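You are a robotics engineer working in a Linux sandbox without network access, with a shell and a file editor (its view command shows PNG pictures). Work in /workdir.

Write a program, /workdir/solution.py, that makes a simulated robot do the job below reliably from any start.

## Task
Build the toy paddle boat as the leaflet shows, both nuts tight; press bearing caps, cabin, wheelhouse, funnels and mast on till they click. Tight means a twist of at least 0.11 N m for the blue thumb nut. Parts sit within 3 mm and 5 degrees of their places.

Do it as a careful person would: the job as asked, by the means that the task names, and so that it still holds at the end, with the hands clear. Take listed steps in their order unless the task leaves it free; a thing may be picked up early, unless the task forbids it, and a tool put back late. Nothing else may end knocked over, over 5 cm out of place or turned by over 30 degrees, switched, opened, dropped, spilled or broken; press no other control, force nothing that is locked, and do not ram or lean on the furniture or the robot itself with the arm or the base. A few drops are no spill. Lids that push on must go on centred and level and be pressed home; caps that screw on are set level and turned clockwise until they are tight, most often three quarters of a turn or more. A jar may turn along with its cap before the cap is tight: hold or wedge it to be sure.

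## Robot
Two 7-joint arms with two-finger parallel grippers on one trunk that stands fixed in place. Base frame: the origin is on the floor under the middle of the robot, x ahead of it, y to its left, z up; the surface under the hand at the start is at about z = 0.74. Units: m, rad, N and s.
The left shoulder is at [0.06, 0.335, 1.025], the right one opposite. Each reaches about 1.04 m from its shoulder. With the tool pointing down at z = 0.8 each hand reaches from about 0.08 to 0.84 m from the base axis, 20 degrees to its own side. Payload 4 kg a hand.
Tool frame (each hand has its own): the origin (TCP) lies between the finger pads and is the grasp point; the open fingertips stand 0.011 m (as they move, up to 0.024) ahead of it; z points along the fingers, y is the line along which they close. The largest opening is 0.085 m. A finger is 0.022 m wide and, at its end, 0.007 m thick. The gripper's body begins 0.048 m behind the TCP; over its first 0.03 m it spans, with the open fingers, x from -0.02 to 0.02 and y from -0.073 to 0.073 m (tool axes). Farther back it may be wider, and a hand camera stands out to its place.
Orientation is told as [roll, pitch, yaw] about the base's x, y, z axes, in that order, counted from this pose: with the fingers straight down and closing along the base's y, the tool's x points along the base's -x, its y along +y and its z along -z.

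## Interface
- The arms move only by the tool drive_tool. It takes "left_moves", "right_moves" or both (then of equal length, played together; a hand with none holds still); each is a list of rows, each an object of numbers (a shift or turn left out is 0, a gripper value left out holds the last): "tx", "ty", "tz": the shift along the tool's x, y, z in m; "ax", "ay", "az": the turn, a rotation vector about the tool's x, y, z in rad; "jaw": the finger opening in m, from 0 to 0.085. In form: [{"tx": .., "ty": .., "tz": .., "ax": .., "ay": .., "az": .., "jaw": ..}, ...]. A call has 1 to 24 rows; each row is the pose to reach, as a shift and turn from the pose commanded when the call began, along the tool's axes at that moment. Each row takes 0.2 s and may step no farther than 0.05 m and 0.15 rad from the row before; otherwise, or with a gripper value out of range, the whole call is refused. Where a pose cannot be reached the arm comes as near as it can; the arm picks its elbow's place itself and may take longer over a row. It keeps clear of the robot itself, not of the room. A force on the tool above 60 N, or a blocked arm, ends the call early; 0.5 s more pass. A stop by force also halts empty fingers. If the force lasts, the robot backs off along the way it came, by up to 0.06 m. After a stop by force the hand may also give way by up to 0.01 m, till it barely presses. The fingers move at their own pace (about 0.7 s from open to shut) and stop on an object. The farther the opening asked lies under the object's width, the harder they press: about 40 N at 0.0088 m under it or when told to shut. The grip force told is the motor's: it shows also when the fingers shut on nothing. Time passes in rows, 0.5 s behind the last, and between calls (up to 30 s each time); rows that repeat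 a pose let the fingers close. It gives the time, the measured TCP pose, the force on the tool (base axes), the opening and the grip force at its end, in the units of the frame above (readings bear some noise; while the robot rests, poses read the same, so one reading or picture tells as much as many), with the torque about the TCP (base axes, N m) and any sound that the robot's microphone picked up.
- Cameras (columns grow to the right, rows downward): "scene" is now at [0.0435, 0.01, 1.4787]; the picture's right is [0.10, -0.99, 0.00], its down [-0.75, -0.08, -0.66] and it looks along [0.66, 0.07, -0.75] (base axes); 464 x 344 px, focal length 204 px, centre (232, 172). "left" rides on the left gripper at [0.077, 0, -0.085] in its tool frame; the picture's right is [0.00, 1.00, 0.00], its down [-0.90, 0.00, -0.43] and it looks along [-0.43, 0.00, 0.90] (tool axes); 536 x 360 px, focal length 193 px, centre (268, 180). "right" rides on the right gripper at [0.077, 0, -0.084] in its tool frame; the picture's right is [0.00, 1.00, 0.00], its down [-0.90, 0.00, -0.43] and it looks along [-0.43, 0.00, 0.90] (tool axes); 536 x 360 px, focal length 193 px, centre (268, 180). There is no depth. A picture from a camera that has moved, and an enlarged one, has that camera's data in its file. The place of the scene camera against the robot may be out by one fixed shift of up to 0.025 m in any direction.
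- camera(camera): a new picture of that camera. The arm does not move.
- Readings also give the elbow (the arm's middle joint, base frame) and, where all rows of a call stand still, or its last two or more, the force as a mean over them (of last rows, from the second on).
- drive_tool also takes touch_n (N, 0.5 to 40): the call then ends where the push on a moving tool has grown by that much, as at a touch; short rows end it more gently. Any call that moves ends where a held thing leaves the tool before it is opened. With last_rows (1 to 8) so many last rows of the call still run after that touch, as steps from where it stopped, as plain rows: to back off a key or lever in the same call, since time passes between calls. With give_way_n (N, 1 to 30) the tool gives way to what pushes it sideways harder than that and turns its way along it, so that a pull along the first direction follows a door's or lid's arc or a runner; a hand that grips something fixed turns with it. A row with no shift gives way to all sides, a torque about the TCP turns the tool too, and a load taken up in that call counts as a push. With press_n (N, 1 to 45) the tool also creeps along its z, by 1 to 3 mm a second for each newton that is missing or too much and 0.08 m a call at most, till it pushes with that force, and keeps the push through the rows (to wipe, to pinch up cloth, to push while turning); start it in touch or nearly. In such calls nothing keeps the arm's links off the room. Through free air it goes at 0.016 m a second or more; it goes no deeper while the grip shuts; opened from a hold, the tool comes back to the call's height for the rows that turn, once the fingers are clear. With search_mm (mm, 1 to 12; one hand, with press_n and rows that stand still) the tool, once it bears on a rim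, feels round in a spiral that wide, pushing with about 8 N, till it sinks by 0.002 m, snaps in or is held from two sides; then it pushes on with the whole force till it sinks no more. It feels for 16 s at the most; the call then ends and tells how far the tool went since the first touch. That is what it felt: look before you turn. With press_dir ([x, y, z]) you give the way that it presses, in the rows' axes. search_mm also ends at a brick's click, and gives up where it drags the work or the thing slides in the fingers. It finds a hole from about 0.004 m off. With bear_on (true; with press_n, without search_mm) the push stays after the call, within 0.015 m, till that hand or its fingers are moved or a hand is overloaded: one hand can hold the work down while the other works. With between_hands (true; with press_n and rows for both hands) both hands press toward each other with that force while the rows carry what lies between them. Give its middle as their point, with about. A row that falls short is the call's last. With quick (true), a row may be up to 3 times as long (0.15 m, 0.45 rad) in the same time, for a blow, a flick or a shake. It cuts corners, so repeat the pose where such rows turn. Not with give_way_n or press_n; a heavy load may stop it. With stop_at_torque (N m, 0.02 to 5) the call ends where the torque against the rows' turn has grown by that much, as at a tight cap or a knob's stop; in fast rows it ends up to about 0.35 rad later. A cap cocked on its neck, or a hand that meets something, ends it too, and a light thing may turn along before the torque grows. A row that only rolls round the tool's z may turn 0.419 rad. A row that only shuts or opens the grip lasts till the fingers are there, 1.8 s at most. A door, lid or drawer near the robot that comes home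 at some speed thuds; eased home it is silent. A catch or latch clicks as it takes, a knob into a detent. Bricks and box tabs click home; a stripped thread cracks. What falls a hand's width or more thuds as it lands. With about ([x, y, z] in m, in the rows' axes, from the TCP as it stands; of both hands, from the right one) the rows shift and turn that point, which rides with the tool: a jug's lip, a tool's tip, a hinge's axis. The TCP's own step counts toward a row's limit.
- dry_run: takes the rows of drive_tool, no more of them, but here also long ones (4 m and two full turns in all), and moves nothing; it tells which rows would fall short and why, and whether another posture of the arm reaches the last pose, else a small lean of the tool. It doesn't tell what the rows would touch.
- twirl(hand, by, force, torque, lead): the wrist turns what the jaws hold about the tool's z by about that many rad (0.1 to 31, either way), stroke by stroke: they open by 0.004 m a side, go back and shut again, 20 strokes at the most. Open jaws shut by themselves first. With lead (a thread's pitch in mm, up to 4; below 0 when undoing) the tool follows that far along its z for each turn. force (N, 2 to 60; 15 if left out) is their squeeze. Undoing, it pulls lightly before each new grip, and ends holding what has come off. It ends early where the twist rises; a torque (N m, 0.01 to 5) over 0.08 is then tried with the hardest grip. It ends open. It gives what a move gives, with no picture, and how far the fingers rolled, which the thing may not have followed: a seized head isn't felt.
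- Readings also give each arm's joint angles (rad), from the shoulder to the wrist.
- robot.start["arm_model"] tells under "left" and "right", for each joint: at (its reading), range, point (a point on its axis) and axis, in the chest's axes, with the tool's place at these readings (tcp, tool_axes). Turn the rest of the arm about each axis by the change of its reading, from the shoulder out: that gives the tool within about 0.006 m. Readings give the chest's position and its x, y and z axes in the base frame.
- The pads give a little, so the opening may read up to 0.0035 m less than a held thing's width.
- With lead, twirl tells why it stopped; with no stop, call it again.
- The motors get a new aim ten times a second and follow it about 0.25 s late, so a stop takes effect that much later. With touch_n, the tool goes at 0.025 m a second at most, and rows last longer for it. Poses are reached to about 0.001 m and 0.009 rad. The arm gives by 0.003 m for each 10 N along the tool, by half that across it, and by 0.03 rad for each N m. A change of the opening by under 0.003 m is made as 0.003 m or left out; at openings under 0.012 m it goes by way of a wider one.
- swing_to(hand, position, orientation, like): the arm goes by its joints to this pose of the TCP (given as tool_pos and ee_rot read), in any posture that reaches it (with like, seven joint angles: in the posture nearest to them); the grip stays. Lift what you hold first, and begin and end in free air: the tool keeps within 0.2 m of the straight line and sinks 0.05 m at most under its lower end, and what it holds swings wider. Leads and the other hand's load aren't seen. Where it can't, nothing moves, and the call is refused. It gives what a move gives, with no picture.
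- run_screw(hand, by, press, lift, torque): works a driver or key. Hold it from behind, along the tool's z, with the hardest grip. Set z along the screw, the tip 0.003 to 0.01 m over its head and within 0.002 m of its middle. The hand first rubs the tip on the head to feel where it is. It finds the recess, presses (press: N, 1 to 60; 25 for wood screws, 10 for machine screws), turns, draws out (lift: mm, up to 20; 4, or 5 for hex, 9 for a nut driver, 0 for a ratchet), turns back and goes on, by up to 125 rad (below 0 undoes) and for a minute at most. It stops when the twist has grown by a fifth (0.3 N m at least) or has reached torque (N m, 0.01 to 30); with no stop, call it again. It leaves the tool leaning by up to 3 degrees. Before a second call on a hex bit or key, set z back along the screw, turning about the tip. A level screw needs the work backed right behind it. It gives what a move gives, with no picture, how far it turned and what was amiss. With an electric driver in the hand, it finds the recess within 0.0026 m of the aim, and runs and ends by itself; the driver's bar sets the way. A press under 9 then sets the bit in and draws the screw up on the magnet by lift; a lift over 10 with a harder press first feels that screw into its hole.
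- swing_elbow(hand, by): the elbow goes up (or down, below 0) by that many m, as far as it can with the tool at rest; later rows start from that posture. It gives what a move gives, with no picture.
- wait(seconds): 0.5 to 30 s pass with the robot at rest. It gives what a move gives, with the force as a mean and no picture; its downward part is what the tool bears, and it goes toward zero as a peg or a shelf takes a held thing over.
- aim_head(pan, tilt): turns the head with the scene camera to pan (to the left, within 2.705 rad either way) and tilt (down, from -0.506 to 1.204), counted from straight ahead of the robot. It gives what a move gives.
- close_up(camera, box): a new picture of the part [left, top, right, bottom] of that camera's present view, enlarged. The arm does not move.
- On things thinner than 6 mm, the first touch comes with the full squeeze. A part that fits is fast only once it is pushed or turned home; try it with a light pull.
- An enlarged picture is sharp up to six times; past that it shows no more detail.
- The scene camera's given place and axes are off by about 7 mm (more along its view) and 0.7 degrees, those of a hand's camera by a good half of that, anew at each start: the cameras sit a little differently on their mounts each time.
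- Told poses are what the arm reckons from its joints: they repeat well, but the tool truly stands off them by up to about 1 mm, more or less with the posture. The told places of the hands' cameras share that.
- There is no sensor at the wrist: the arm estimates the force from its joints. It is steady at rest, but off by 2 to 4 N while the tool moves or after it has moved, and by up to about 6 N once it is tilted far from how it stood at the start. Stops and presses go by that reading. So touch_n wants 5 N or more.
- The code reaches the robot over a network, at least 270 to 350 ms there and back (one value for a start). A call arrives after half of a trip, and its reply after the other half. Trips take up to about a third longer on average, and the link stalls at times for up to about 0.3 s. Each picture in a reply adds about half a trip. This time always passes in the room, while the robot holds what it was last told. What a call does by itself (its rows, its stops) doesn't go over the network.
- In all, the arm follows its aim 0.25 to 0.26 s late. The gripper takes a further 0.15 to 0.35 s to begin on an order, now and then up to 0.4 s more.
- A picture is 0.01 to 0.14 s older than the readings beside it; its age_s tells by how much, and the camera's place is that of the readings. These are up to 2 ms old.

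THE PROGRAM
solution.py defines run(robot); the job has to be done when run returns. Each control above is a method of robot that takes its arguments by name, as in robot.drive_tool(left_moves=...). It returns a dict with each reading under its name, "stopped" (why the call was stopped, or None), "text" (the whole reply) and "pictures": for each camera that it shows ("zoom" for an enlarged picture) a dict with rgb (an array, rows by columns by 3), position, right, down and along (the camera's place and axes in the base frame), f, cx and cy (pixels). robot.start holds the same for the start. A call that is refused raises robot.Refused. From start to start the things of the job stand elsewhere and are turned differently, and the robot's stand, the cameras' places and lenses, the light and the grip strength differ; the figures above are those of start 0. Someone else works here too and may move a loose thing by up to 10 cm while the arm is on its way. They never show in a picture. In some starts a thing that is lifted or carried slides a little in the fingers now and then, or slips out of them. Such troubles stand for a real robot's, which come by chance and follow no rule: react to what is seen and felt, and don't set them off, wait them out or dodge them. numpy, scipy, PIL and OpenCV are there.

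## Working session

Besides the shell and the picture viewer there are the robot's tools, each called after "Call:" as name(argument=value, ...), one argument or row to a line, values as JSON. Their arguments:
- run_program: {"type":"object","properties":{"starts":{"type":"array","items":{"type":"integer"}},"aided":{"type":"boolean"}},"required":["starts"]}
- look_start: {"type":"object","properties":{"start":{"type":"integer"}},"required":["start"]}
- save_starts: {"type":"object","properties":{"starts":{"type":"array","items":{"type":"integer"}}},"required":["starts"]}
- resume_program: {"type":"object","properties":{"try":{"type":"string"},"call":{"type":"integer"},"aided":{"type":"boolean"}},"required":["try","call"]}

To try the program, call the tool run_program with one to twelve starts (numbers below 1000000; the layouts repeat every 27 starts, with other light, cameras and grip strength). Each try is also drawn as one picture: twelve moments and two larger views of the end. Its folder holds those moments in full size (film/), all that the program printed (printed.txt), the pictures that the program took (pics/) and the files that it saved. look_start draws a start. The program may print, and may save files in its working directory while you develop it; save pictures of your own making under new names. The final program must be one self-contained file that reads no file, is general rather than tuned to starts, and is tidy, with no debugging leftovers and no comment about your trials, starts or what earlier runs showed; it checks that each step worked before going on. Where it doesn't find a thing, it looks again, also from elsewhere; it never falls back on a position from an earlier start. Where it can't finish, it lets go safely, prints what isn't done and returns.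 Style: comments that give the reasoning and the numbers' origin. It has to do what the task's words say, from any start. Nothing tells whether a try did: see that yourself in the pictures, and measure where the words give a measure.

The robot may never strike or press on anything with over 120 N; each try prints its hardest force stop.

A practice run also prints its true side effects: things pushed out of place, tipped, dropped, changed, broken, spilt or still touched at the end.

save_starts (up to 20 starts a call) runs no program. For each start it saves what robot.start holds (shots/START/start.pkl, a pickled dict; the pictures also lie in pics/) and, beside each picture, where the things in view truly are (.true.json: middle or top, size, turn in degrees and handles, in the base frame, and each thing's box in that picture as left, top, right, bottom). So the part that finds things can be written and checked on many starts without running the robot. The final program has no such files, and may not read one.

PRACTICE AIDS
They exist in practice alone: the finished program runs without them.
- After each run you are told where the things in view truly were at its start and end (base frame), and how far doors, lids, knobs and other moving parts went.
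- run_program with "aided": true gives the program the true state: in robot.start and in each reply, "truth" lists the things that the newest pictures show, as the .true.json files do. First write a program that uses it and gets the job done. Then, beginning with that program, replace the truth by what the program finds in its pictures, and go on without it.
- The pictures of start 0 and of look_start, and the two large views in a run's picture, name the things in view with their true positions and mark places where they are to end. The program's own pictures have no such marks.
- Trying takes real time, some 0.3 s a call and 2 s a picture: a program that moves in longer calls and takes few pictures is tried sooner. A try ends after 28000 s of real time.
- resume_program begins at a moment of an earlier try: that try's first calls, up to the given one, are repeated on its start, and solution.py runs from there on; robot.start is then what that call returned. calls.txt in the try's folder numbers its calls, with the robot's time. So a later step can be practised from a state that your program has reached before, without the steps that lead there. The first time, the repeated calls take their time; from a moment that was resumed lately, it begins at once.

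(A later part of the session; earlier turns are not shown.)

```bash
cd /workdir; ls -la . src dev tools | head -100; wc -l src/*.py; cat src/10_geometry.py src/20_parts.py
```

```text
.:
total 132
drwxr-xr-x 11 agent agent  4096 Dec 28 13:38 .
drwxr-xr-x 22 root  root   4096 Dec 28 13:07 ..
drwxr-xr-x  2 agent agent  4096 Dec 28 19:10 __pycache__
drwxr-xr-x  2 agent agent  4096 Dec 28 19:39 dev
drwxr-xr-x  2 agent agent  4096 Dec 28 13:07 pics
drwxr-xr-x 60 agent agent  4096 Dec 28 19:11 runs
drwxr-xr-x 22 agent agent  4096 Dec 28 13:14 shots
-rw-r--r--  1 agent agent 87625 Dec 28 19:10 solution.py
drwxr-xr-x  2 agent agent  4096 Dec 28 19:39 src
drwxr-xr-x  3 agent agent  4096 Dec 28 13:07 start0
drwxr-xr-x  2 agent agent  4096 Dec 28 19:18 tools
drwxr-xr-x  3 agent agent  4096 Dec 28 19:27 view

dev:
total 128
drwxr-xr-x  2 agent agent  4096 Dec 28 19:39 .
drwxr-xr-x 11 agent agent  4096 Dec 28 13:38 ..
-rw-r--r--  1 agent agent  2384 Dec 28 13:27 ba.py
-rw-r--r--  1 agent agent  3529 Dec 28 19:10 drop.py
-rw-r--r--  1 agent agent   885 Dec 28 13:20 e1.py
-rw-r--r--  1 agent agent  2052 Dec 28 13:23 e2.py
-rw-r--r--  1 agent agent  1283 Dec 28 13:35 e3.py
-rw-r--r--  1 agent agent   753 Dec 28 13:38 e4.py
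-rw-r--r--  1 agent agent   706 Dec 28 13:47 e5.py
-rw-r--r--  1 agent agent   493 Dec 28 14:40 e6.py
-rw-r--r--  1 agent agent  1110 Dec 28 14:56 e7.py
-rw-r--r--  1 agent agent  1228 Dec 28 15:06 e8.py
-rw-r--r--  1 agent agent  3793 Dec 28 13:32 fingfit.py
-rw-r--r--  1 agent agent   435 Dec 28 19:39 full.py
-rw-r--r--  1 agent agent 12624 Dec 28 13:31 geo.pkl
-rw-r--r--  1 agent agent  4881 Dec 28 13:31 geofit.py
-rw-r--r--  1 agent agent  3861 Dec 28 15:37 harness.py
-rw-r--r--  1 agent agent   840 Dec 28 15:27 lay.py
-rw-r--r--  1 agent agent  3537 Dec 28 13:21 lib0.py
-rw-r--r--  1 agent agent  5550 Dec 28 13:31 models.py
-rw-r--r--  1 agent agent  2277 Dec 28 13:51 off.py
-rw-r--r--  1 agent agent  1438 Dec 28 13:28 ortho.py
-rw-r--r--  1 agent agent  1254 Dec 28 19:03 tcal.py
-rw-r--r--  1 agent agent  1210 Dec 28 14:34 tfind.py
-rw-r--r--  1 agent agent  1416 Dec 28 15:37 tplan.py
-rw-r--r--  1 agent agent  1679 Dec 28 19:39 tres.py
-rw-r--r--  1 agent agent  1710 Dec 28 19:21 tstray.py

src:
total 128
drwxr-xr-x  2 agent agent  4096 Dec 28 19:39 .
drwxr-xr-x 11 agent agent  4096 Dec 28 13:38 ..
-rw-r--r--  1 agent agent  9392 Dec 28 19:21 10_geometry.py
-rw-r--r--  1 agent agent  7824 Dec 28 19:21 20_parts.py
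-rw-r--r--  1 agent agent  9565 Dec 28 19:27 30_vision.py
-rw-r--r--  1 agent agent 12851 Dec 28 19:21 40_find.py
-rw-r--r--  1 agent agent  7101 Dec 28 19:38 45_stray.py
-rw-r--r--  1 agent agent  8937 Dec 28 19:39 50_hand.py
-rw-r--r--  1 agent agent 13228 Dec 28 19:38 60_plan.py
-rw-r--r--  1 agent agent 31482 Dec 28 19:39 70_build.py
-rw-r--r--  1 agent agent   694 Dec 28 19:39 80_run.py

tools:
total 44
drwxr-xr-x  2 agent agent 4096 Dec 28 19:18 .
drwxr-xr-x 11 agent agent 4096 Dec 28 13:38 ..
-rw-r--r--  1 agent agent 1036 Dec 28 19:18 closes.py
-rw-r--r--  1 agent agent  496 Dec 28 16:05 ed.py
-rwxr-xr-x  1 agent agent  170 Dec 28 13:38 mk.sh
-rwxr-xr-x  1 agent agent   63 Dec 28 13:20 mk0.sh
-rw-r--r--  1 agent agent  478 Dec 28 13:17 montage.py
-rw-r--r--  1 agent agent  364 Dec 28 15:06 nut.py
-rwxr-xr-x  1 agent agent  256 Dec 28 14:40 res.sh
-rw-r--r--  1 agent agent 1011 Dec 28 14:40 shots.py
-rw-r--r--  1 agent agent 1688 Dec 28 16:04 slides.py
   214 src/10_geometry.py
   167 src/20_parts.py
   188 src/30_vision.py
   240 src/40_find.py
   132 src/45_stray.py
   179 src/50_hand.py
   228 src/60_plan.py
   585 src/70_build.py
    19 src/80_run.py
  1952 total
from collections import namedtuple
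from copy import copy
from functools import cached_property
from itertools import product

import cv2
import numpy as np
from scipy.ndimage import gaussian_filter1d
from scipy.spatial import cKDTree
from scipy.spatial.transform import Rotation

UP = np.array([0.0, 0.0, 1.0])


# ---------------------------------------------------------------- poses

def pose(at=(0, 0, 0), turn=(0, 0, 0)):
    """A 4 x 4 pose from a place and a rotation vector."""
    T = np.eye(4)
    T[:3, :3] = Rotation.from_rotvec(turn).as_matrix()
    T[:3, 3] = at
    return T


def flat(x=0.0, y=0.0, z=0.0, yaw=0.0):
    """An upright pose."""
    return pose((x, y, z), (0, 0, yaw))


def inv(T):
    out = np.eye(4)
    out[:3, :3] = T[:3, :3].T
    out[:3, 3] = -T[:3, :3].T @ T[:3, 3]
    return out


def apply(T, points):
    return np.asarray(points, float) @ T[:3, :3].T + T[:3, 3]


def turn_of(T):
    return Rotation.from_matrix(T[:3, :3]).as_rotvec()


def yaw_of(T):
    return np.arctan2(T[1, 0], T[0, 0])


def wrap(angle):
    return (angle + np.pi) % (2 * np.pi) - np.pi


def norm(v):
    return np.linalg.norm(v, axis=-1)


def unit(v):
    v = np.asarray(v, float)
    return v / np.maximum(norm(v), 1e-12)[..., None]


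def shifted(T, by):
    """The pose T moved by a vector in base axes."""
    return pose(by) @ T


# ---------------------------------------------------------------- shapes

def rectangle(length, width, x=0.0, y=0.0):
    return np.array([[-1, -1], [1, -1], [1, 1], [-1, 1]]) * [length / 2, width / 2] + [x, y]


class Shape:
    """What a camera and a gripper need to know of a rigid thing.

    edges:  rows of point, tangent, the normals of the two faces that meet there, and whether
            they meet in a crease (if not, the edge shows only as an outline)
    skin:   rows of point, normal and paint, spread over the surface
    solids: convex pieces, as rows of planes, which hide what lies behind them
    """

    def __init__(self, spacing=1.5):
        self.edges, self.skin, self.solids = np.zeros((0, 13)), np.zeros((0, 7)), []
        self.edge_step, self.skin_step = spacing, 2 * spacing

    @cached_property
    def cloud(self):
        """Points all over the finished shape, to keep the hand clear of."""
        return np.vstack([self.edges[:, :3], self.skin[:, :3]])

    @cached_property
    def middle(self):
        return (self.cloud.min(0) + self.cloud.max(0)) / 2

    def _edge(self, points, tangent, first, second, crease):
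        rows = [np.broadcast_to(a, points.shape) for a in (points, tangent, first, second)]
        self.edges = np.vstack([self.edges, np.column_stack(rows + [np.full(len(points), float(crease))])])

    def _line(self, a, b, first, second, crease=True):
        count = max(1, round(norm(b - a) / self.edge_step + 0.013))
        self._edge(a + np.outer((np.arange(count) + 0.5) / count, b - a), unit(b - a), first, second, crease)

    def _skin(self, points, normals, paint):
        rows = np.column_stack([points, np.broadcast_to(normals, points.shape), np.full(len(points), paint)])
        self.skin = np.vstack([self.skin, rows])

    def _spread(self, low, high):
        count = max(1, round((high - low) / self.skin_step))
        return low + (high - low) * (np.arange(count) + 0.5) / count

    def solid(self, outline, low, high):
        """A convex piece over a counter-clockwise outline that only hides things."""
        outline = np.asarray(outline, float)
        side = unit(np.roll(outline, -1, 0) - outline) @ [[0, -1], [1, 0]]
        planes = np.column_stack([side, np.zeros(len(side)), (side * outline).sum(1)])
        self.solids.append(np.vstack([planes, [0, 0, 1, high], [0, 0, -1, -low]]))
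        return self

    def wall(self, outline, low, high, paint, inward=False, rounded=False):
        """The upright faces along an outline, facing out of it or into it; a rounded top has no crease."""
        corners = np.column_stack([outline, np.zeros(len(outline))])
        along = np.roll(corners, -1, 0) - corners
        facing = np.cross(unit(along), UP) * (-1 if inward else 1)
        for k, (a, d, n) in enumerate(zip(corners, along, facing)):
            self._line(a + high * UP, a + d + high * UP, n, UP, not rounded)
            self._line(a + low * UP, a + d + low * UP, n, -UP)
            self._line(a + low * UP, a + high * UP, n, facing[k - 1], n @ facing[k - 1] < 0.5)
            s, z = np.meshgrid(self._spread(0, norm(d)), self._spread(low, high))
            self._skin(a + np.outer(s, unit(d)) + np.outer(z, UP), n, paint)
        return self

    def face(self, outline, z, paint, normal=UP):
        outline = np.asarray(outline, np.float32)
        (x0, y0), (x1, y1) = outline.min(0), outline.max(0)
        inside = [(x, y, z) for x in self._spread(x0, x1) for y in self._spread(y0, y1)
                  if cv2.pointPolygonTest(outline, (float(x), float(y)), False) > 0]
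        self._skin(np.array(inside), normal, paint)
        return self

    def prism(self, outline, low, high, paint, rounded=False):
        self.wall(outline, low, high, paint, rounded=rounded).solid(outline, low, high)
        return self.face(outline, high, paint).face(outline, low, paint, -UP)

    def turned(self, profile, paint, x=0.0, y=0.0, solid=True):
        """A body of revolution; the profile's (radius, height) pairs run up its outside."""
        profile = np.asarray(profile, float)
        step = np.diff(profile, axis=0)
        facing = unit(step) @ [[0, -1], [1, 0]]
        count = 8 * int(np.clip(round(profile[:, 0].max() / 2 + 0.013), 3, 10))
        angle = (np.arange(count) + 0.5) * 2 * np.pi / count

        def spin(r, z, angles=angle):
            return np.column_stack([r * np.cos(angles), r * np.sin(angles), np.full(len(angles), z)])

        for k in range(1, len(profile) - 1):
            self._edge(spin(*profile[k]) + [x, y, 0], spin(1, 0, angle + np.pi / 2), spin(*facing[k - 1]),
                       spin(*facing[k]), facing[k - 1] @ facing[k] < 0.85)
        for start, d, n in zip(profile, step, facing):
            for r, z in start + np.outer(self._spread(0, norm(d)), unit(d)):
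                around = np.linspace(0, 2 * np.pi, max(3, round(2 * np.pi * r / self.skin_step)), False)
                self._skin(spin(r, z, around) + [x, y, 0], spin(*n, around), paint)
            if abs(d[1]) > 1.2:
                lines = max(1, round(norm(d) / self.edge_step + 0.013))
                for r, z in start + np.outer((np.arange(lines) + 0.5) / lines, d):
                    self._edge(spin(r, z) + [x, y, 0], spin(*unit(d)), spin(*n, angle - np.pi / count),
                               spin(*n, angle + np.pi / count), False)
            if solid and d[1] > 0:
                sides = spin(*n, np.arange(16) * np.pi / 8)
                planes = np.column_stack([sides, n @ start * 0.985 + 0.015 * n[1] * start[1] + sides @ [x, y, 0]])
                self.solids.append(np.vstack([planes, [0, 0, 1, start[1] + d[1]], [0, 0, -1, -start[1]]]))
        return self

    def peg(self, radius, low, high, paint, x=0.0, y=0.0, chamfer=0.0):
        top = [(radius, high - chamfer), (radius - chamfer, high)] if chamfer else [(radius, high)]
        return self.turned([(0, low), (radius, low)] + top + [(0, high)], paint, x, y)

    def socket(self, radius, x=0.0, z=0.0):
        """The mouth of a hole in the underside."""
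        return self.turned([(radius - 1, z - 0.1), (radius, z - 0.1), (radius, z + 0.1)], ANY, x, solid=False)

    def add(self, other, T=np.eye(4), solids_only=False):
        """Take in another shape that stands at pose T."""
        R, at = T[:3, :3], T[:3, 3]
        self.solids += [np.column_stack([s[:, :3] @ R.T, s[:, 3] + s[:, :3] @ R.T @ at]) for s in other.solids]
        if not solids_only:
            edges, skin = other.edges.copy(), other.skin.copy()
            edges[:, :12] = (edges[:, :12].reshape(-1, 3) @ R.T).reshape(-1, 12)
            skin[:, :6] = (skin[:, :6].reshape(-1, 3) @ R.T).reshape(-1, 6)
            edges[:, :3] += at
            skin[:, :3] += at
            self.edges, self.skin = np.vstack([self.edges, edges]), np.vstack([self.skin, skin])
        return self

    def hides(self, points, eye, margin=-0.15):
        """Which points lie behind this shape, grown by margin, as seen from eye."""
        if not self.solids or not len(points):
            return np.zeros(len(points), bool)
        planes = np.vstack(self.solids).astype(np.float32)
        first = np.cumsum([0] + [len(s) for s in self.solids[:-1]])
        out = points.astype(np.float32) @ planes[:, :3].T - planes[:, 3] - np.float32(margin)
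        rate = (eye - points).astype(np.float32) @ planes[:, :3].T
        rate[np.abs(rate) < 1e-6] = 1e-6
        t = -out / rate
        enter = np.maximum.reduceat(np.where(rate < 0, t, 0), first, axis=1)
        leave = np.minimum.reduceat(np.where(rate > 0, t, 1), first, axis=1)
        return (np.maximum(enter, 0) < np.minimum(leave, 1)).any(1)

    def edges_seen(self, eye):
        """Indices of the edge rows that show from eye."""
        e = self.edges
        view = eye - e[:, :3]
        first, second = (view * e[:, 6:9]).sum(1) > 0, (view * e[:, 9:12]).sum(1) > 0
        rows = np.flatnonzero((first != second) | (first & second & (e[:, 12] > 0)))
        return rows[~self.hides(e[rows, :3], eye)]


# ---------------------------------------------------------------- the kit

# All sizes of the kit were measured in enlarged pictures from three sides. A part's origin is
# the middle of its underside and its x points to the bow; the hull shares the deck's origin.
PAINTS = RED, ORANGE, YELLOW, CREAM, WHITE, BLUE, BLACK, GREEN, PURPLE, STEEL, ANY = range(11)

PLAN = np.array([(-104.5, -48), (50.5, -48), (70.6, -42), (88.5, -27), (104.5, 0),
                 (88.5, 27), (70.6, 42), (50.5, 48), (-104.5, 48)])
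RIM, FLOOR, DECK_TOP, CABIN_TOP = 38.0, 4.0, 3.7, 34.0
STUDS = (36.7, -89.7)
AXLE_X, ARM_Y = -141.95, 35.0
BLOCK_X = -33.6


def hull_shape():
    side = unit(np.roll(PLAN, -1, 0) - PLAN) @ [[0, -1], [1, 0]]
    before = np.roll(side, 1, 0)
    inner = PLAN - 2.9 * (side + before) / (1 + (side * before).sum(1))[:, None]
    s = Shape().wall(PLAN, 0, RIM, RED).wall(inner, FLOOR, RIM, RED, inward=True)
    s.solid(PLAN, 0, FLOOR).face(inner, FLOOR, RED)
    for k in range(len(PLAN)):
        s.solid([PLAN[k - 1], PLAN[k], inner[k], inner[k - 1]], 0, RIM)
    for x in STUDS:
        s.peg(6, FLOOR, RIM, RED, x).peg(3, RIM, 53.9, WHITE, x, chamfer=0.6)
    s.wall(rectangle(43.2, 37.2, -45.5), FLOOR, 10.9, RED, inward=True)
    s.wall(rectangle(47.8, 41.8, -45.5), FLOOR, 10.9, RED)
    for sign in (-1, 1):
        s.turned([(14.7, FLOOR), (14.7, 9.9), (12.5, 9.9), (12.5, FLOOR)], RED, 4.6, 22 * sign, solid=False)
        y = ARM_Y * sign
        for a, b in ((-159.5, AXLE_X - 3.75), (AXLE_X + 3.75, -104.5)):
            s.prism(rectangle(b - a, 11.8, (a + b) / 2, y), 14.4, 37.8, RED)
        s.solid(rectangle(9.5, 12.2, AXLE_X, y), 14.4, 28)
        for x in (AXLE_X - 10, AXLE_X + 10):
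            s.peg(2.15, 37.8, 43.2, RED, x, y)
    return s


def deck_shape():
    s = Shape().prism(PLAN, 0, DECK_TOP, CREAM).prism(rectangle(61.9, 45.9, BLOCK_X), DECK_TOP, 13.6, CREAM)
    for x in STUDS:
        s.turned([(4.5, DECK_TOP), (3.5, DECK_TOP), (3.5, 2.7)], ANY, x, solid=False)
    for y in (-31, 31):
        s.peg(3.9, DECK_TOP, 11.8, CREAM, 15.5, y, chamfer=0.8)
    return s.peg(7, DECK_TOP, 14.5, CREAM, 72.7, chamfer=0.8)


def cap_shape():
    s = Shape().prism(rectangle(29.7, 11.6), 0.2, 7.3, BLACK).socket(2.7, -10, 0.2).socket(2.7, 10, 0.2)
    return s.prism(rectangle(29.3, 11.1), 7.3, 11.63, BLACK, rounded=True)


def wheel_shape():
    """The wheel lying on its rims; the paddles only hide things, for they may stand at any angle."""
    half = Shape().peg(26.9, 21.5, 24.2, YELLOW).peg(7, 24.2, 27.3, YELLOW).peg(3, 27.3, 39.7, WHITE)
    core = Shape().peg(21, 0, 21.5, YELLOW)
    core.solids = Shape().peg(26, 0, 21.5, YELLOW).solids
    core.edges = core.edges[:0]
    half.add(core)
    return Shape().add(half, pose((0, 0, 26.6), (np.pi / 2, 0, 0))).add(half, pose((0, 0, 26.6), (-np.pi / 2, 0, 0)))


def cabin_shape():
    s = Shape().prism(rectangle(67.9, 51.9), 0, CABIN_TOP, WHITE)
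    s.prism(rectangle(13.6, 15.6, 17), CABIN_TOP, 42, WHITE)
    porthole = Shape().turned([(4.9, -0.1), (4.9, 0.1), (0, 0.1)], ANY, solid=False)
    for sign in (-1, 1):
        s.peg(5.95, CABIN_TOP, 43, WHITE, -21.2, 14.1 * sign, chamfer=0.8)
        for x in (-20.3, -0.2, 19.9):
            s.add(porthole, pose((x, 25.95 * sign, 17.9), (-sign * np.pi / 2, 0, 0)))
    return s


def wheelhouse_shape():
    s = Shape().prism(rectangle(25.9, 32), 0, 24.8, BLUE).prism(rectangle(31.9, 37.9, 1), 24.8, 27, WHITE)
    return s.peg(3, 27, 35, WHITE, -3, chamfer=0.6)


def sailor_shape(paint):
    s = Shape().turned([(0, 0), (8.7, 0), (8.7, 10.5), (8, 18.6), (3.9, 21.4)], paint)
    s.turned([(3.9, 21.4), (6.9, 26.1), (6.9, 31.3)], ANY)
    return s.turned([(6.9, 31.3), (8, 31.3), (8, 34.3), (0, 35.5)], WHITE)


def ring_shape():
    s = Shape().turned([(9.4, 0), (14, 0), (17, 3), (17, 6.9), (14, 9.9), (9.4, 9.9), (7.5, 8), (7.5, 1.9),
                        (9.4, 0)], ORANGE, solid=False)
    for angle in np.arange(12) * np.pi / 6:
        s.add(Shape().solid(rectangle(6, 7, 11.5), 0, 9), flat(0, 0, 0, angle))
    return s


def funnel_shape():
    s = Shape().turned([(0, 0), (9.4, 0), (9.4, 30)], RED)
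    return s.turned([(9.4, 30), (10.4, 30), (10.4, 37.9), (6.3, 37.9), (6.3, 36.9)], BLACK)


def mast_shape():
    s = Shape().turned([(0, 0), (9.1, 0), (9.1, 8.5), (3.85, 12.6), (3.85, 38.7)], YELLOW)
    return s.turned([(3.85, 38.7), (6, 41.8), (6, 44.8), (4, 46.9), (0, 46.9)], GREEN)


SHAPES = {
    "hull": hull_shape(),
    "weight": Shape().turned([(0, 0), (11, 0), (12, 1), (12, 19), (11, 20), (0, 20)], STEEL),
    "float": Shape().prism(rectangle(41.4, 35.5), 0.3, 27.6, ORANGE),
    "wheel": wheel_shape(),
    "cap": cap_shape(),
    "deck": deck_shape(),
    "nut": Shape().turned([(0, 0), (10.7, 0), (10.7, 12.7), (9.6, 16.7), (0, 18)], BLUE).socket(3.4),
    "purple sailor": sailor_shape(PURPLE),
    "green sailor": sailor_shape(GREEN),
    "ring": ring_shape(),
    "cabin": cabin_shape(),
    "wheelhouse": wheelhouse_shape(),
    "funnel": funnel_shape(),
    "mast": mast_shape(),
}

# The leaflet is an A3 sheet that leans back by 0.48 rad; its origin is the middle of its foot.
LEAFLET = Shape(6).add(Shape(6).prism(rectangle(300, 420, 150), -1, 0, ANY), pose(turn=(0, 0.48 - np.pi / 2, 0)))


# ---------------------------------------------------------------- the gripper

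def tip_ahead(width):
    """How far the fingertips stand ahead of the TCP: they swing on a 36.9 x 43.6 mm link."""
    return 10.9 + np.sqrt(36.9 ** 2 + 43.6 ** 2 - (36.9 - (85.4 - width) / 2) ** 2) - 43.6


def pads_shape(width):
    """The finger pads in the tool frame: 22 x 37.5 mm with round tips, rubber on a grey plate."""
    angle = np.linspace(0, np.pi / 2, 5)
    corner = np.column_stack([6.2 + 4.8 * np.cos(angle), 4.8 * np.sin(angle) - 4.8])
    outline = np.vstack([[(-11, -37.45), (11, -37.45)], corner, corner[::-1] * [-1, 1]])
    pad = Shape().wall(outline, -1.55, 0, BLACK).wall(outline, -6.6, -1.55, ANY).solid(outline, -6.6, 0)
    pad.solid(rectangle(27, 40, 0, -61.5), -14, -1)
    T = pose((0, width / 2 + 0.05, tip_ahead(width)), (np.pi / 2, 0, 0))
    return Shape().add(pad, T).add(pad, flat(0, 0, 0, np.pi) @ T)


def gripper_boxes(width):
    """Boxes (low corner, high corner) in the tool frame that hold the whole hand."""
    y, z = width / 2, tip_ahead(width)
    finger = [((-11, y, z - 38), (11, y + 7, z - 3)),           # pad
              ((-9, y, z - 3), (9, y + 7, z)),                  # its round tip
              ((-8, y + 7, z - 38), (8, y + 13, z - 7)),        # bracket
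              ((-14, y, z - 56), (14, y + 18, z - 37)),         # knuckle
              ((-14, y + 18, z - 58), (14, y + 32, z - 42)),    # end of the outer link
              ((-20, 0, -100), (20, 73, z - 56))]               # links
    boxes = finger + [((x0, -y1, z0), (x1, -y0, z1)) for (x0, y0, z0), (x1, y1, z1) in finger]
    boxes += [((-20, -40, -80), (20, 40, -48)),                 # palm
              ((-42, -45, -135), (42, 45, -75)),                # body
              ((-50, -52, -330), (75, 52, -130)),               # wrist
              ((56, -24, -125), (108, 24, -70))]                # camera
    return np.array(boxes, float)


def gripper_shape(width):
    """The hand as its own camera sees it, as something that hides the view."""
    s, y, z = Shape(), width / 2, tip_ahead(width)
    for low, high in gripper_boxes(width)[:4]:
        s.solid(rectangle(*(high - low)[:2], *((high + low) / 2)[:2]), low[2], high[2])
    links = [(-58, 4), (z - 46, y + 1), (z - 47, y + 31), (z - 58, y + 33), (-75, 60), (-100, 60), (-100, 4)]
    s.add(Shape().solid(cv2.convexHull(np.float32(links))[:, 0], -19, 19), pose(turn=(0, -np.pi / 2, 0)))
    return Shape().add(s).add(s, flat(yaw=np.pi)).solid(rectangle(40, 60), -100, -53)
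```

```bash
cd /workdir; cat src/30_vision.py src/40_find.py
```

```text
# ---------------------------------------------------------------- pictures

class Picture:
    """A hand camera's picture with the camera's pose and the hand that blocks part of it."""

    def __init__(self, data, camera, tool, width, table_tint=None):
        self.rgb = data["rgb"].astype(np.float32)
        self.f, self.centre = data["f"], np.array([data["cx"], data["cy"]]) - 0.5
        self.size = np.array(self.rgb.shape[1::-1])
        self.camera, self.eye = camera, camera[:3, 3]
        self.tool, self.width = tool, width
        self.hand = Shape().add(gripper_shape(width), tool)
        self.table_tint = table_tint
        self._slopes = {}

    @cached_property
    def paints(self):
        return paint_map(self)

    def project(self, points):
        q = (points - self.eye) @ self.camera[:3, :3]
        return q[..., :2] / np.maximum(q[..., 2:], 1.0) * self.f + self.centre

    def on_level(self, pixels, z):
        """Where the rays through these pixels meet the level z."""
        q = (np.asarray(pixels, float) - self.centre) / self.f
        rays = np.concatenate([q, np.ones_like(q[..., :1])], -1) @ self.camera[:3, :3].T
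        return self.eye + rays * (z - self.eye[2]) / np.minimum(rays[..., 2:], -1e-3)

    def inside(self, pixels, border=3):
        return ((pixels >= border) & (pixels < self.size - 1 - border)).all(-1)

    def scale(self, point):
        """Pixels to the millimetre at a point."""
        return self.f / max((point - self.eye) @ self.camera[:3, 2], 1.0)

    def flow(self, points):
        """How the pixels of these points move as the points do (n x 2 x 3)."""
        q = (points - self.eye) @ self.camera[:3, :3]
        R = self.camera[:3, :3].T
        return (R[:2] - (q[:, :2] / q[:, 2:])[:, :, None] * R[2]) * (self.f / q[:, 2])[:, None, None]

    def edges(self, shape, T, blockers=None, border=3):
        """The edge points of a shape at pose T that show here, their pixels and their normals."""
        rows = shape.edges[shape.edges_seen(apply(inv(T), self.eye))]
        points = apply(T, rows[:, :3])
        keep = self.inside(self.project(points), border)
        for other in blockers if blockers is not None else [self.hand]:
            keep[keep] = ~other.hides(points[keep], self.eye, margin=0.6)
        points, tangents = points[keep], rows[keep, 3:6] @ T[:3, :3].T
        along = np.einsum("nij,nj->ni", self.flow(points), tangents)
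        keep = norm(along) > 0.25 * norm(self.flow(points)[:, 0])     # not edges seen end-on
        return points[keep], self.project(points[keep]), unit(along[keep]) @ [[0, 1], [-1, 0]]

    def slopes(self, blur):
        """The colour gradient's products xx, xy, yy, scaled so that a step reads as its height."""
        blur = round(max(blur, 0.8), 1)
        if blur not in self._slopes:
            soft = cv2.GaussianBlur(self.rgb, (0, 0), blur)
            gx, gy = (cv2.Sobel(soft, -1, *d, scale=blur * 2.5 / 8) for d in ((1, 0), (0, 1)))
            self._slopes[blur] = np.dstack([(gx * gx).sum(2), (gx * gy).sum(2), (gy * gy).sum(2)])
        return self._slopes[blur]

    def edge_score(self, pixels, normals, blur):
        """0 to 1: how clearly the picture has an edge of the right direction at each pixel."""
        index = np.clip(np.rint(pixels).astype(int), 0, self.size - 1)
        xx, xy, yy = np.moveaxis(self.slopes(blur)[index[..., 1], index[..., 0]], -1, 0)
        nx, ny = normals.T.astype(np.float32)
        across = xx * (nx * nx) + xy * (2 * nx * ny) + yy * (ny * ny)
        step = np.maximum(np.sqrt(np.maximum(across, 0)) - np.sqrt(np.maximum(xx + yy - across, 0)), 0)
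        return step / (step + 25) * self.inside(pixels, 0)

    def profiles(self, pixels, normals, reach):
        """Edges along each normal: the offsets tried, and each peak's strength and exact offset."""
        offsets = np.arange(-np.ceil(reach), np.ceil(reach) + 0.1, 0.5)
        line = pixels[:, None] + offsets[:, None] * normals[:, None]
        sideways = (normals @ [[0, 1], [-1, 0]])[:, None]
        colours = sum(cv2.remap(self.rgb, (line + k * sideways).astype(np.float32), None, cv2.INTER_LINEAR,
                                borderMode=cv2.BORDER_REPLICATE) for k in (-1.5, 0, 1.5)) / 3
        slope = 2 * norm(gaussian_filter1d(colours, 1.6, axis=1, order=1, mode="nearest"))
        before, here, after = slope[:, :-2], slope[:, 1:-1], slope[:, 2:]
        fine = 0.25 * (before - after) / np.minimum(before - 2 * here + after, -1e-6)
        return here * ((here > before) & (here >= after)), offsets[1:-1] + np.clip(fine, -0.5, 0.5)


class Guess:
    """A pose and its covariance: shifts (mm) of the pose's origin, then turns (rad), in base axes."""

    def __init__(self, T, spread, axes=np.eye(3)):
        self.T = T
        spread = np.asarray(spread, float)
        both = np.kron(np.eye(2), axes)
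        self.cov = both @ (np.diag(spread ** 2) if spread.ndim == 1 else spread) @ both.T
        self.support = 0.0

    @property
    def at(self):
        return self.T[:3, 3]

    def moved(self, step):
        T = pose(turn=step[3:]) @ self.T
        T[:3, 3] = self.at + step[:3]
        return T


def edge_match(shape, T, shifts, picture, blockers, step):
    """How well the picture's edges suit the shape at T moved by each shift; step is how far off it may be."""
    points, _, normals = picture.edges(shape, T, blockers)
    if len(points) < 12:
        return np.zeros(len(shifts))
    every = max(1, len(points) // (150 if len(shifts) < 500 else 80))
    pixels = picture.project(points[::every] + shifts[:, None])
    return picture.edge_score(pixels, normals[::every], 0.6 * step * picture.scale(T[:3, 3])).mean(1)


def hunt(shape, poses, shifts, picture, blockers=None, step=1.0):
    """Of these poses, each moved by each shift, the one that suits the picture's edges best."""
    best = (0.0, poses[0])
    for T in poses:
        scores = edge_match(shape, T, shifts, picture, blockers, step)
        best = max(best, (scores.max(), shifted(T, shifts[scores.argmax()])), key=lambda b: b[0])
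    return best[1]


def grid(*axes):
    """All shifts within (reach, step) along x, y and, if given, z."""
    axes = list(axes) + [(0, 1)] * (3 - len(axes))
    spans = [np.arange(-np.floor(r / s), np.floor(r / s) + 1) * s for r, s in axes]
    return np.stack(np.meshgrid(*spans), -1).reshape(-1, 3)


def align(views, guess, start, capture):
    """Pull the edges of (shape, picture, blockers) views onto the pictures' edges.

    The search narrows from capture (mm) to about a pixel. Returns the step from the guess, the
    information that the pictures gave and the share of edge points that found their edge.
    """
    step = np.r_[start[:3, 3] - guess.at, turn_of(start @ inv(guess.T))]
    prior = np.linalg.inv(guess.cov)
    for narrow in (1.0, 0.5, 0.0):
        T, lines = guess.moved(step), []
        for shape, picture, blockers in views:
            points, pixels, normals = picture.edges(shape, T, blockers)
            if len(points) < 12:
                continue
            width = max(1.5, capture * narrow * picture.scale(points.mean(0)))
            push = np.einsum("ni,nij->nj", normals, picture.flow(points))
            jacobian = np.hstack([push, np.cross(points - T[:3, 3], push)])
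            lines.append((jacobian, width) + picture.profiles(pixels, normals, 3 * width + 1))
        if not lines:
            return step, np.zeros((6, 6)), 0.0
        here = step.copy()
        for tighten in (1.0, 1.0, 0.8, 0.65, 0.5):
            information, pull, found = np.zeros((6, 6)), np.zeros(6), []
            for jacobian, width, strength, offsets in lines:
                off = offsets - (jacobian @ (step - here))[:, None]
                sigma = max(1.2, width * tighten)
                pick = (np.arange(len(off)), (strength ** 0.7 * np.exp(-0.5 * (off / sigma) ** 2)).argmax(1))
                clear = strength[pick] ** 2 / (strength[pick] ** 2 + 6 ** 2)     # 6 levels/px: well over the grain
                weight = clear / (1 + (off[pick] / (0.6 * sigma)) ** 2) / 1.5 ** 2
                information += jacobian.T @ (jacobian * weight[:, None])
                pull += jacobian.T @ (weight * off[pick])
                found.append((np.abs(off[pick]) < 1.3) & (strength[pick] > 3.5))
            step = step + np.linalg.solve(information + prior, pull - prior @ step)
    return step, information, np.concatenate(found).mean()


def refine(shape, guess, picture, blockers=None, start=None, capture=0.8):
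    """A better guess of a shape's pose from one more picture."""
    points = picture.edges(shape, guess.T, blockers)[0]
    if len(points) < 12:
        return Guess(guess.T, guess.cov)
    # The camera's pose is good to 0.12 mm and 1 mrad. Distance shows only as size, and an
    # outline is good to some 0.04 mm a side, so small things tell their distance poorly.
    ray = points.mean(0) - picture.eye
    size = 3 * points.std(0).max()
    noise = np.diag([0.12 ** 2] * 3 + [0.001 ** 2] * 3)
    noise[:3, :3] += np.outer(ray, ray) * (0.08 / size) ** 2
    loose = Guess(guess.T, guess.cov + noise)
    step, information, support = align([(shape, picture, blockers)], loose, guess.T if start is None else start,
                                       capture)
    gain = guess.cov @ np.linalg.inv(loose.cov)
    known = np.linalg.solve(np.eye(6) + information @ noise, information)
    better = Guess(guess.moved(gain @ step), np.linalg.inv(np.linalg.inv(guess.cov) + known))
    better.support = support
    return better


# ---------------------------------------------------------------- finding things

TABLE_Z = 740.0
WORK_AREA = np.array([[515, -560], [1090, 660]])     # the table's top as far as a part can be

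# How many there are; the paint that gives it away, with that patch's height and size; the turn
# after which it looks the same again (0: round); and its rank: a piece of a large thing can pass
# for a small thing, so where two claim one place the lower rank wins.
Kind = namedtuple("Kind", "count paint height size period rank")
KINDS = {
    "hull": Kind(1, RED, 20, 110, 2 * np.pi, 0),
    "deck": Kind(1, CREAM, 6, 110, 2 * np.pi, 1),
    "wheel": Kind(1, YELLOW, 40, 50, np.pi, 2),
    "cabin": Kind(1, WHITE, 30, 55, 2 * np.pi, 2),
    "float": Kind(1, ORANGE, 22, 40, np.pi, 3),
    "ring": Kind(1, ORANGE, 8, 45, 0, 3),
    "wheelhouse": Kind(1, WHITE, 27, 32, 2 * np.pi, 3),
    "funnel": Kind(2, BLACK, 35, 24, 0, 4),
    "nut": Kind(2, BLUE, 12, 20, 0, 4),
    "mast": Kind(1, YELLOW, 10, 16, 0, 4),
    "purple sailor": Kind(1, PURPLE, 12, 12, 0, 4),
    "green sailor": Kind(1, GREEN, 12, 12, 0, 4),
    "cap": Kind(2, BLACK, 9, 18, np.pi, 4),
    "weight": Kind(2, STEEL, 20, 24, 0, 5),
}


def paint_map(picture):
    """The paint of each pixel (ANY where it is none of the kit's).

    Light and colour cast are taken out by comparing with the table, which fills most of a
    view. The limits lie midway between the hues and strengths measured on the parts.
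    """
    logs = np.log(cv2.GaussianBlur(picture.rgb, (0, 0), 0.8) + 8)
    tint = logs[..., ::2] - logs[..., 1:2]
    pixels = np.stack(np.meshgrid(*(np.arange(2, n, 5) for n in picture.size)), -1).reshape(-1, 2)
    ground = picture.on_level(pixels, TABLE_Z)
    keep = ((ground[:, :2] > WORK_AREA[0]) & (ground[:, :2] < WORK_AREA[1])).all(1)
    keep[keep] = ~picture.hand.hides(ground[keep], picture.eye)
    u, v = pixels[keep if keep.sum() > 50 else slice(None)].T
    table = picture.table_tint if picture.table_tint is not None else np.median(tint[v, u], 0)
    for radius in (0.15, 0.08, 0.06):
        near = norm(tint[v, u] - table) < radius
        if near.sum() > 30:
            table = tint[v, u][near].mean(0)
    picture.table_tint = table
    level = np.median(logs[v, u][near] if near.sum() > 30 else logs[v, u], 0)
    a, b = np.moveaxis(tint - table, -1, 0)
    hue, strength, bright = np.degrees(np.arctan2(b, a)), np.hypot(a, b), (logs - level).max(2)
    paints = np.full(hue.shape, ANY, np.uint8)
    paints[(strength < 0.18) & (bright > min(0.17, np.log(258) - level.min() - 0.02))] = WHITE
    paints[(strength < 0.35) & (bright < -0.5)] = BLACK
    paints[(hue > -80) & (hue < -35) & (strength > 0.17) & (bright > -0.25)] = CREAM
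    for paint, low, high, least in ((RED, -27, 15, 0.45), (ORANGE, -69, -27, 0.5), (YELLOW, -100, -69, 0.45),
                                    (GREEN, -170, -105, 0.22), (BLUE, 105, 165, 0.24), (PURPLE, 30, 90, 0.22)):
        paints[(hue > low) & (hue < high) & (strength > least)] = paint
    return paints


def spots(picture, paint, height, size):
    """Where on the table something of this paint and size may stand, likeliest first."""
    if paint == STEEL:      # it mirrors the room and has no colour: go by the round edge of its top
        corners = picture.on_level(picture.size * np.array([[0, 0], [0, 1], [1, 0], [1, 1]]), TABLE_Z + height)
        low = np.maximum(corners[:, :2].min(0), WORK_AREA[0])
        high = np.minimum(corners[:, :2].max(0), WORK_AREA[1])
        if (high - low).min() < size:
            return np.zeros((0, 3))
        ground = np.stack(np.meshgrid(*map(np.arange, low, high), [TABLE_Z + height]), -1)[:, :, 0]
        above = cv2.remap(picture.rgb, picture.project(ground).astype(np.float32), None, cv2.INTER_LINEAR)
        gx, gy = (cv2.Sobel(cv2.GaussianBlur(above, (0, 0), 1), -1, *d) / 3 for d in ((1, 0), (0, 1)))
        heat = 0
        for angle in np.arange(24) * np.pi / 12:
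            c, s = np.cos(angle), np.sin(angle)
            step = np.maximum(norm(gx * c + gy * s) - norm(gx * s - gy * c), 0)
            heat += np.roll(step / (step + 25) / 24, np.rint(-11.5 * np.array([s, c])).astype(int), (0, 1))
        span, least = size, 0.25
    else:
        span = size * picture.f / (picture.eye[2] - TABLE_Z - height)
        heat, least = cv2.GaussianBlur((picture.paints == paint).astype(np.float32), (0, 0), 0.3 * span), 0.2
    window = np.ones((int(span / 2) | 1,) * 2, np.uint8)
    v, u = np.nonzero((heat > least) & (heat == cv2.dilate(heat, window)))
    order = np.argsort(-heat[v, u])
    v, u = v[order], u[order]
    places = ground[v, u] if paint == STEEL else picture.on_level(np.column_stack([u, v]), TABLE_Z + height)
    kept = []
    for place in places[((places[:, :2] > WORK_AREA[0]) & (places[:, :2] < WORK_AREA[1])).all(1)]:
        if all(norm(place - other) > size / 2 for other in kept):
            kept.append(place)
    return np.array(kept).reshape(-1, 3)


def likeness(shape, paint, T, picture, blockers):
    """How well a picture bears out a shape at pose T, by its edges and its paints: 0 to 1.

    None if too little of it, or of the paint that gives it away, would show here to tell.
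    """
    eye = apply(inv(T), picture.eye)
    _, pixels, normals = picture.edges(shape, T, blockers)
    if len(pixels) < 0.55 * len(shape.edges_seen(eye)):
        return None
    scores = picture.edge_score(pixels, normals, 0.5 * picture.scale(T[:3, 3]))
    # A real thing has edges all round; a shadow or a corner of something else has a weak side.
    around = np.argsort(np.arctan2(*(pixels - pixels.mean(0)).T))
    score = (scores.mean() + min(scores[side].mean() for side in np.array_split(around, 5))) / 2
    skin = shape.skin[shape.skin[:, 6] != ANY]
    skin = skin[::1 + len(skin) // 1500]
    facing = (unit(eye - skin[:, :3]) * skin[:, 3:6]).sum(1)
    points = apply(T, skin[:, :3])
    shown = (facing > 0.3) & picture.inside(picture.project(points))
    shown[shown] = ~shape.hides(skin[shown, :3], eye)
    for other in blockers:
        shown[shown] = ~other.hides(points[shown], picture.eye)
    u, v = np.rint(picture.project(points[shown])).astype(int).T
    wanted, seen, facing = skin[shown, 6], picture.paints[v, u], facing[shown]
    if facing[wanted == paint if paint is not None else ...].sum() < 4:     # under 36 mm2
        return None
    # Pale paints in the shade look like the table, and steel looks like whatever it mirrors.
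    right = (seen == wanted) | (np.isin(wanted, (WHITE, CREAM, STEEL)) & np.isin(seen, (WHITE, CREAM, ANY)))
    for each in np.unique(wanted):
        weight = facing * (wanted == each)
        if each == paint or weight.sum() > 0.25 * facing.sum():
            score *= min(1.0, (right * weight).sum() / weight.sum() / 0.6) ** 2
    return score


def settle(shape, period, T, picture, blockers, reach, any_heading=False):
    """The pose on the table, within reach of T, that suits the picture best."""
    radius = norm(shape.edges[:, :2]).max()
    step = max(1.2, radius / 22, 0.8 / picture.scale(T[:3, 3]))
    if period and any_heading:
        poses = [T @ flat(yaw=turn) for turn in np.linspace(0, period, int(period * radius / (2.5 * step)), False)]
        T = hunt(shape, poses, grid((reach, 1.5 * step), (reach, 1.5 * step)), picture, blockers, 1.5 * step)
        reach = 2 * step
    poses = [T @ flat(yaw=k * step / radius) for k in (range(-2, 3) if period else [0])]
    T = hunt(shape, poses, grid((reach, step), (reach, step)), picture, blockers, step)
    guess = Guess(T, [3, 3, 0.3, 1e-4, 1e-4, 0.08 if period else 1e-4])
    return guess.moved(align([(shape, picture, blockers)], guess, T, step)[0])


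def find_leaflet(pictures):
    """The leaflet's pose, from its long straight edges in wide pictures of the table's far side."""
    best = (-1.0, None)
    shifts = grid((150, 6), (260, 6))
    for yaw in np.arange(-0.6, 0.61, 0.03):
        T, scores = flat(940, 50, TABLE_Z, yaw), 0
        for picture in pictures:
            points, _, normals = picture.edges(LEAFLET, T)
            scores += picture.edge_score(picture.project(points + shifts[:, None]), normals, 1.5).sum(1)
        best = max(best, (scores.max(), shifted(T, shifts[scores.argmax()])), key=lambda b: b[0])
    return best[1]


class Thing:
    """Something that stands on the table."""

    def __init__(self, kind, shape, T, score=1.0):
        self.kind, self.shape, self.T, self.score = kind, shape, T, score

    @property
    def at(self):
        return self.T[:3, 3]

    @property
    def points(self):
        return apply(self.T, self.shape.cloud)

    @property
    def body(self):
        return Shape().add(self.shape, self.T, solids_only=True)

    def overlaps(self, other):
        outlines = (cv2.convexHull(t.points[:, :2].astype(np.float32)) for t in (self, other))
        return cv2.intersectConvexConvex(*outlines)[0] > 25


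class Table:
    """All that has been seen on the table. The boat counts as one thing, the hull."""
    SURE = 0.23     # parts score 0.4 to 0.7, dull steel down to 0.25, the bare table under 0.1

    def __init__(self, leaflet):
        self.leaflet = Thing("leaflet", LEAFLET, leaflet)
        self.things = []
        self.shapes = dict(SHAPES)
        self.left = {kind: KINDS[kind].count for kind in KINDS}

    def of_kind(self, kind):
        """The things of a kind that are still to be fitted, as far as they have been found."""
        return sorted((t for t in self.things if t.kind == kind), key=lambda t: -t.score)[:self.left[kind]]

    def points(self, but=None):
        """Points all over the things, and one far off so that there always is one."""
        return np.vstack([t.points for t in self.things if t is not but] + [(0, 0, TABLE_Z)])

    def blockers(self, picture, near, things):
        """What may stand between the camera and a place."""
        around = [t.body for t in things if norm(t.at - near) < 120 + norm(t.shape.cloud).max()]
        return [picture.hand, self.leaflet.body] + around

    def mark(self, kind):
        """The paint that gives a kind away, with that patch's height and size."""
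        if kind == "hull" and not self.left["deck"]:
            return CREAM, RIM, KINDS[kind].size
        return KINDS[kind].paint, KINDS[kind].height, KINDS[kind].size

    def judge(self, thing, picture, reach, any_heading=False):
        """The thing as this picture shows it near its place, or None if the picture can't tell."""
        if not picture.inside(picture.project(thing.points)).any():
            return None
        blockers = self.blockers(picture, thing.at, [t for t in self.things if t is not thing and not t.overlaps(thing)])
        T = settle(thing.shape, KINDS[thing.kind].period, thing.T, picture, blockers, reach, any_heading)
        score = likeness(thing.shape, self.mark(thing.kind)[0], T, picture, blockers)
        return None if score is None else Thing(thing.kind, thing.shape, T, score)

    def update(self, picture, kinds=KINDS):
        """Drop what the picture no longer shows, then explain whatever else it does show."""
        for thing in list(self.things):
            seen = self.judge(thing, picture, 4) if thing.kind in kinds else None
            if seen and seen.score < 0.7 * self.SURE:
                self.things.remove(thing)
            elif seen and seen.score > 0.9 * thing.score:
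                thing.T, thing.score = seen.T, seen.score
        for kind in (k for k in KINDS if k in kinds and self.left[k]):
            paint, height, size = self.mark(kind)
            places = spots(picture, paint, height, size)
            known = [t.body for t in self.things if t.kind == kind or KINDS[t.kind].rank < KINDS[kind].rank]
            for blocker in [picture.hand, self.leaflet.body] + known:
                places = places[~blocker.hides(places, picture.eye, margin=2.0)]
            for thing in self.of_kind(kind):    # a ring doesn't hide its own middle
                places = places[norm(places[:, :2] - thing.at[:2]) > size / 4]
            for x, y, _ in places[:5]:
                seen = self.judge(Thing(kind, self.shapes[kind], flat(x, y, TABLE_Z)), picture, 8 + size / 4, True)
                if seen and seen.score > self.SURE and not seen.overlaps(self.leaflet):
                    rivals = [t for t in self.things if t.overlaps(seen)]
                    if all((KINDS[kind].rank, -seen.score) < (KINDS[t.kind].rank, -t.score) for t in rivals):
                        self.things = [t for t in self.things if t not in rivals] + [seen]
        for kind in KINDS:      # more than the kit has: the clearly weaker ones are shadows
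            least = 0.8 * min((t.score for t in self.of_kind(kind)), default=np.inf)
            self.things = [t for t in self.things if t.kind != kind or t.score >= least]
```

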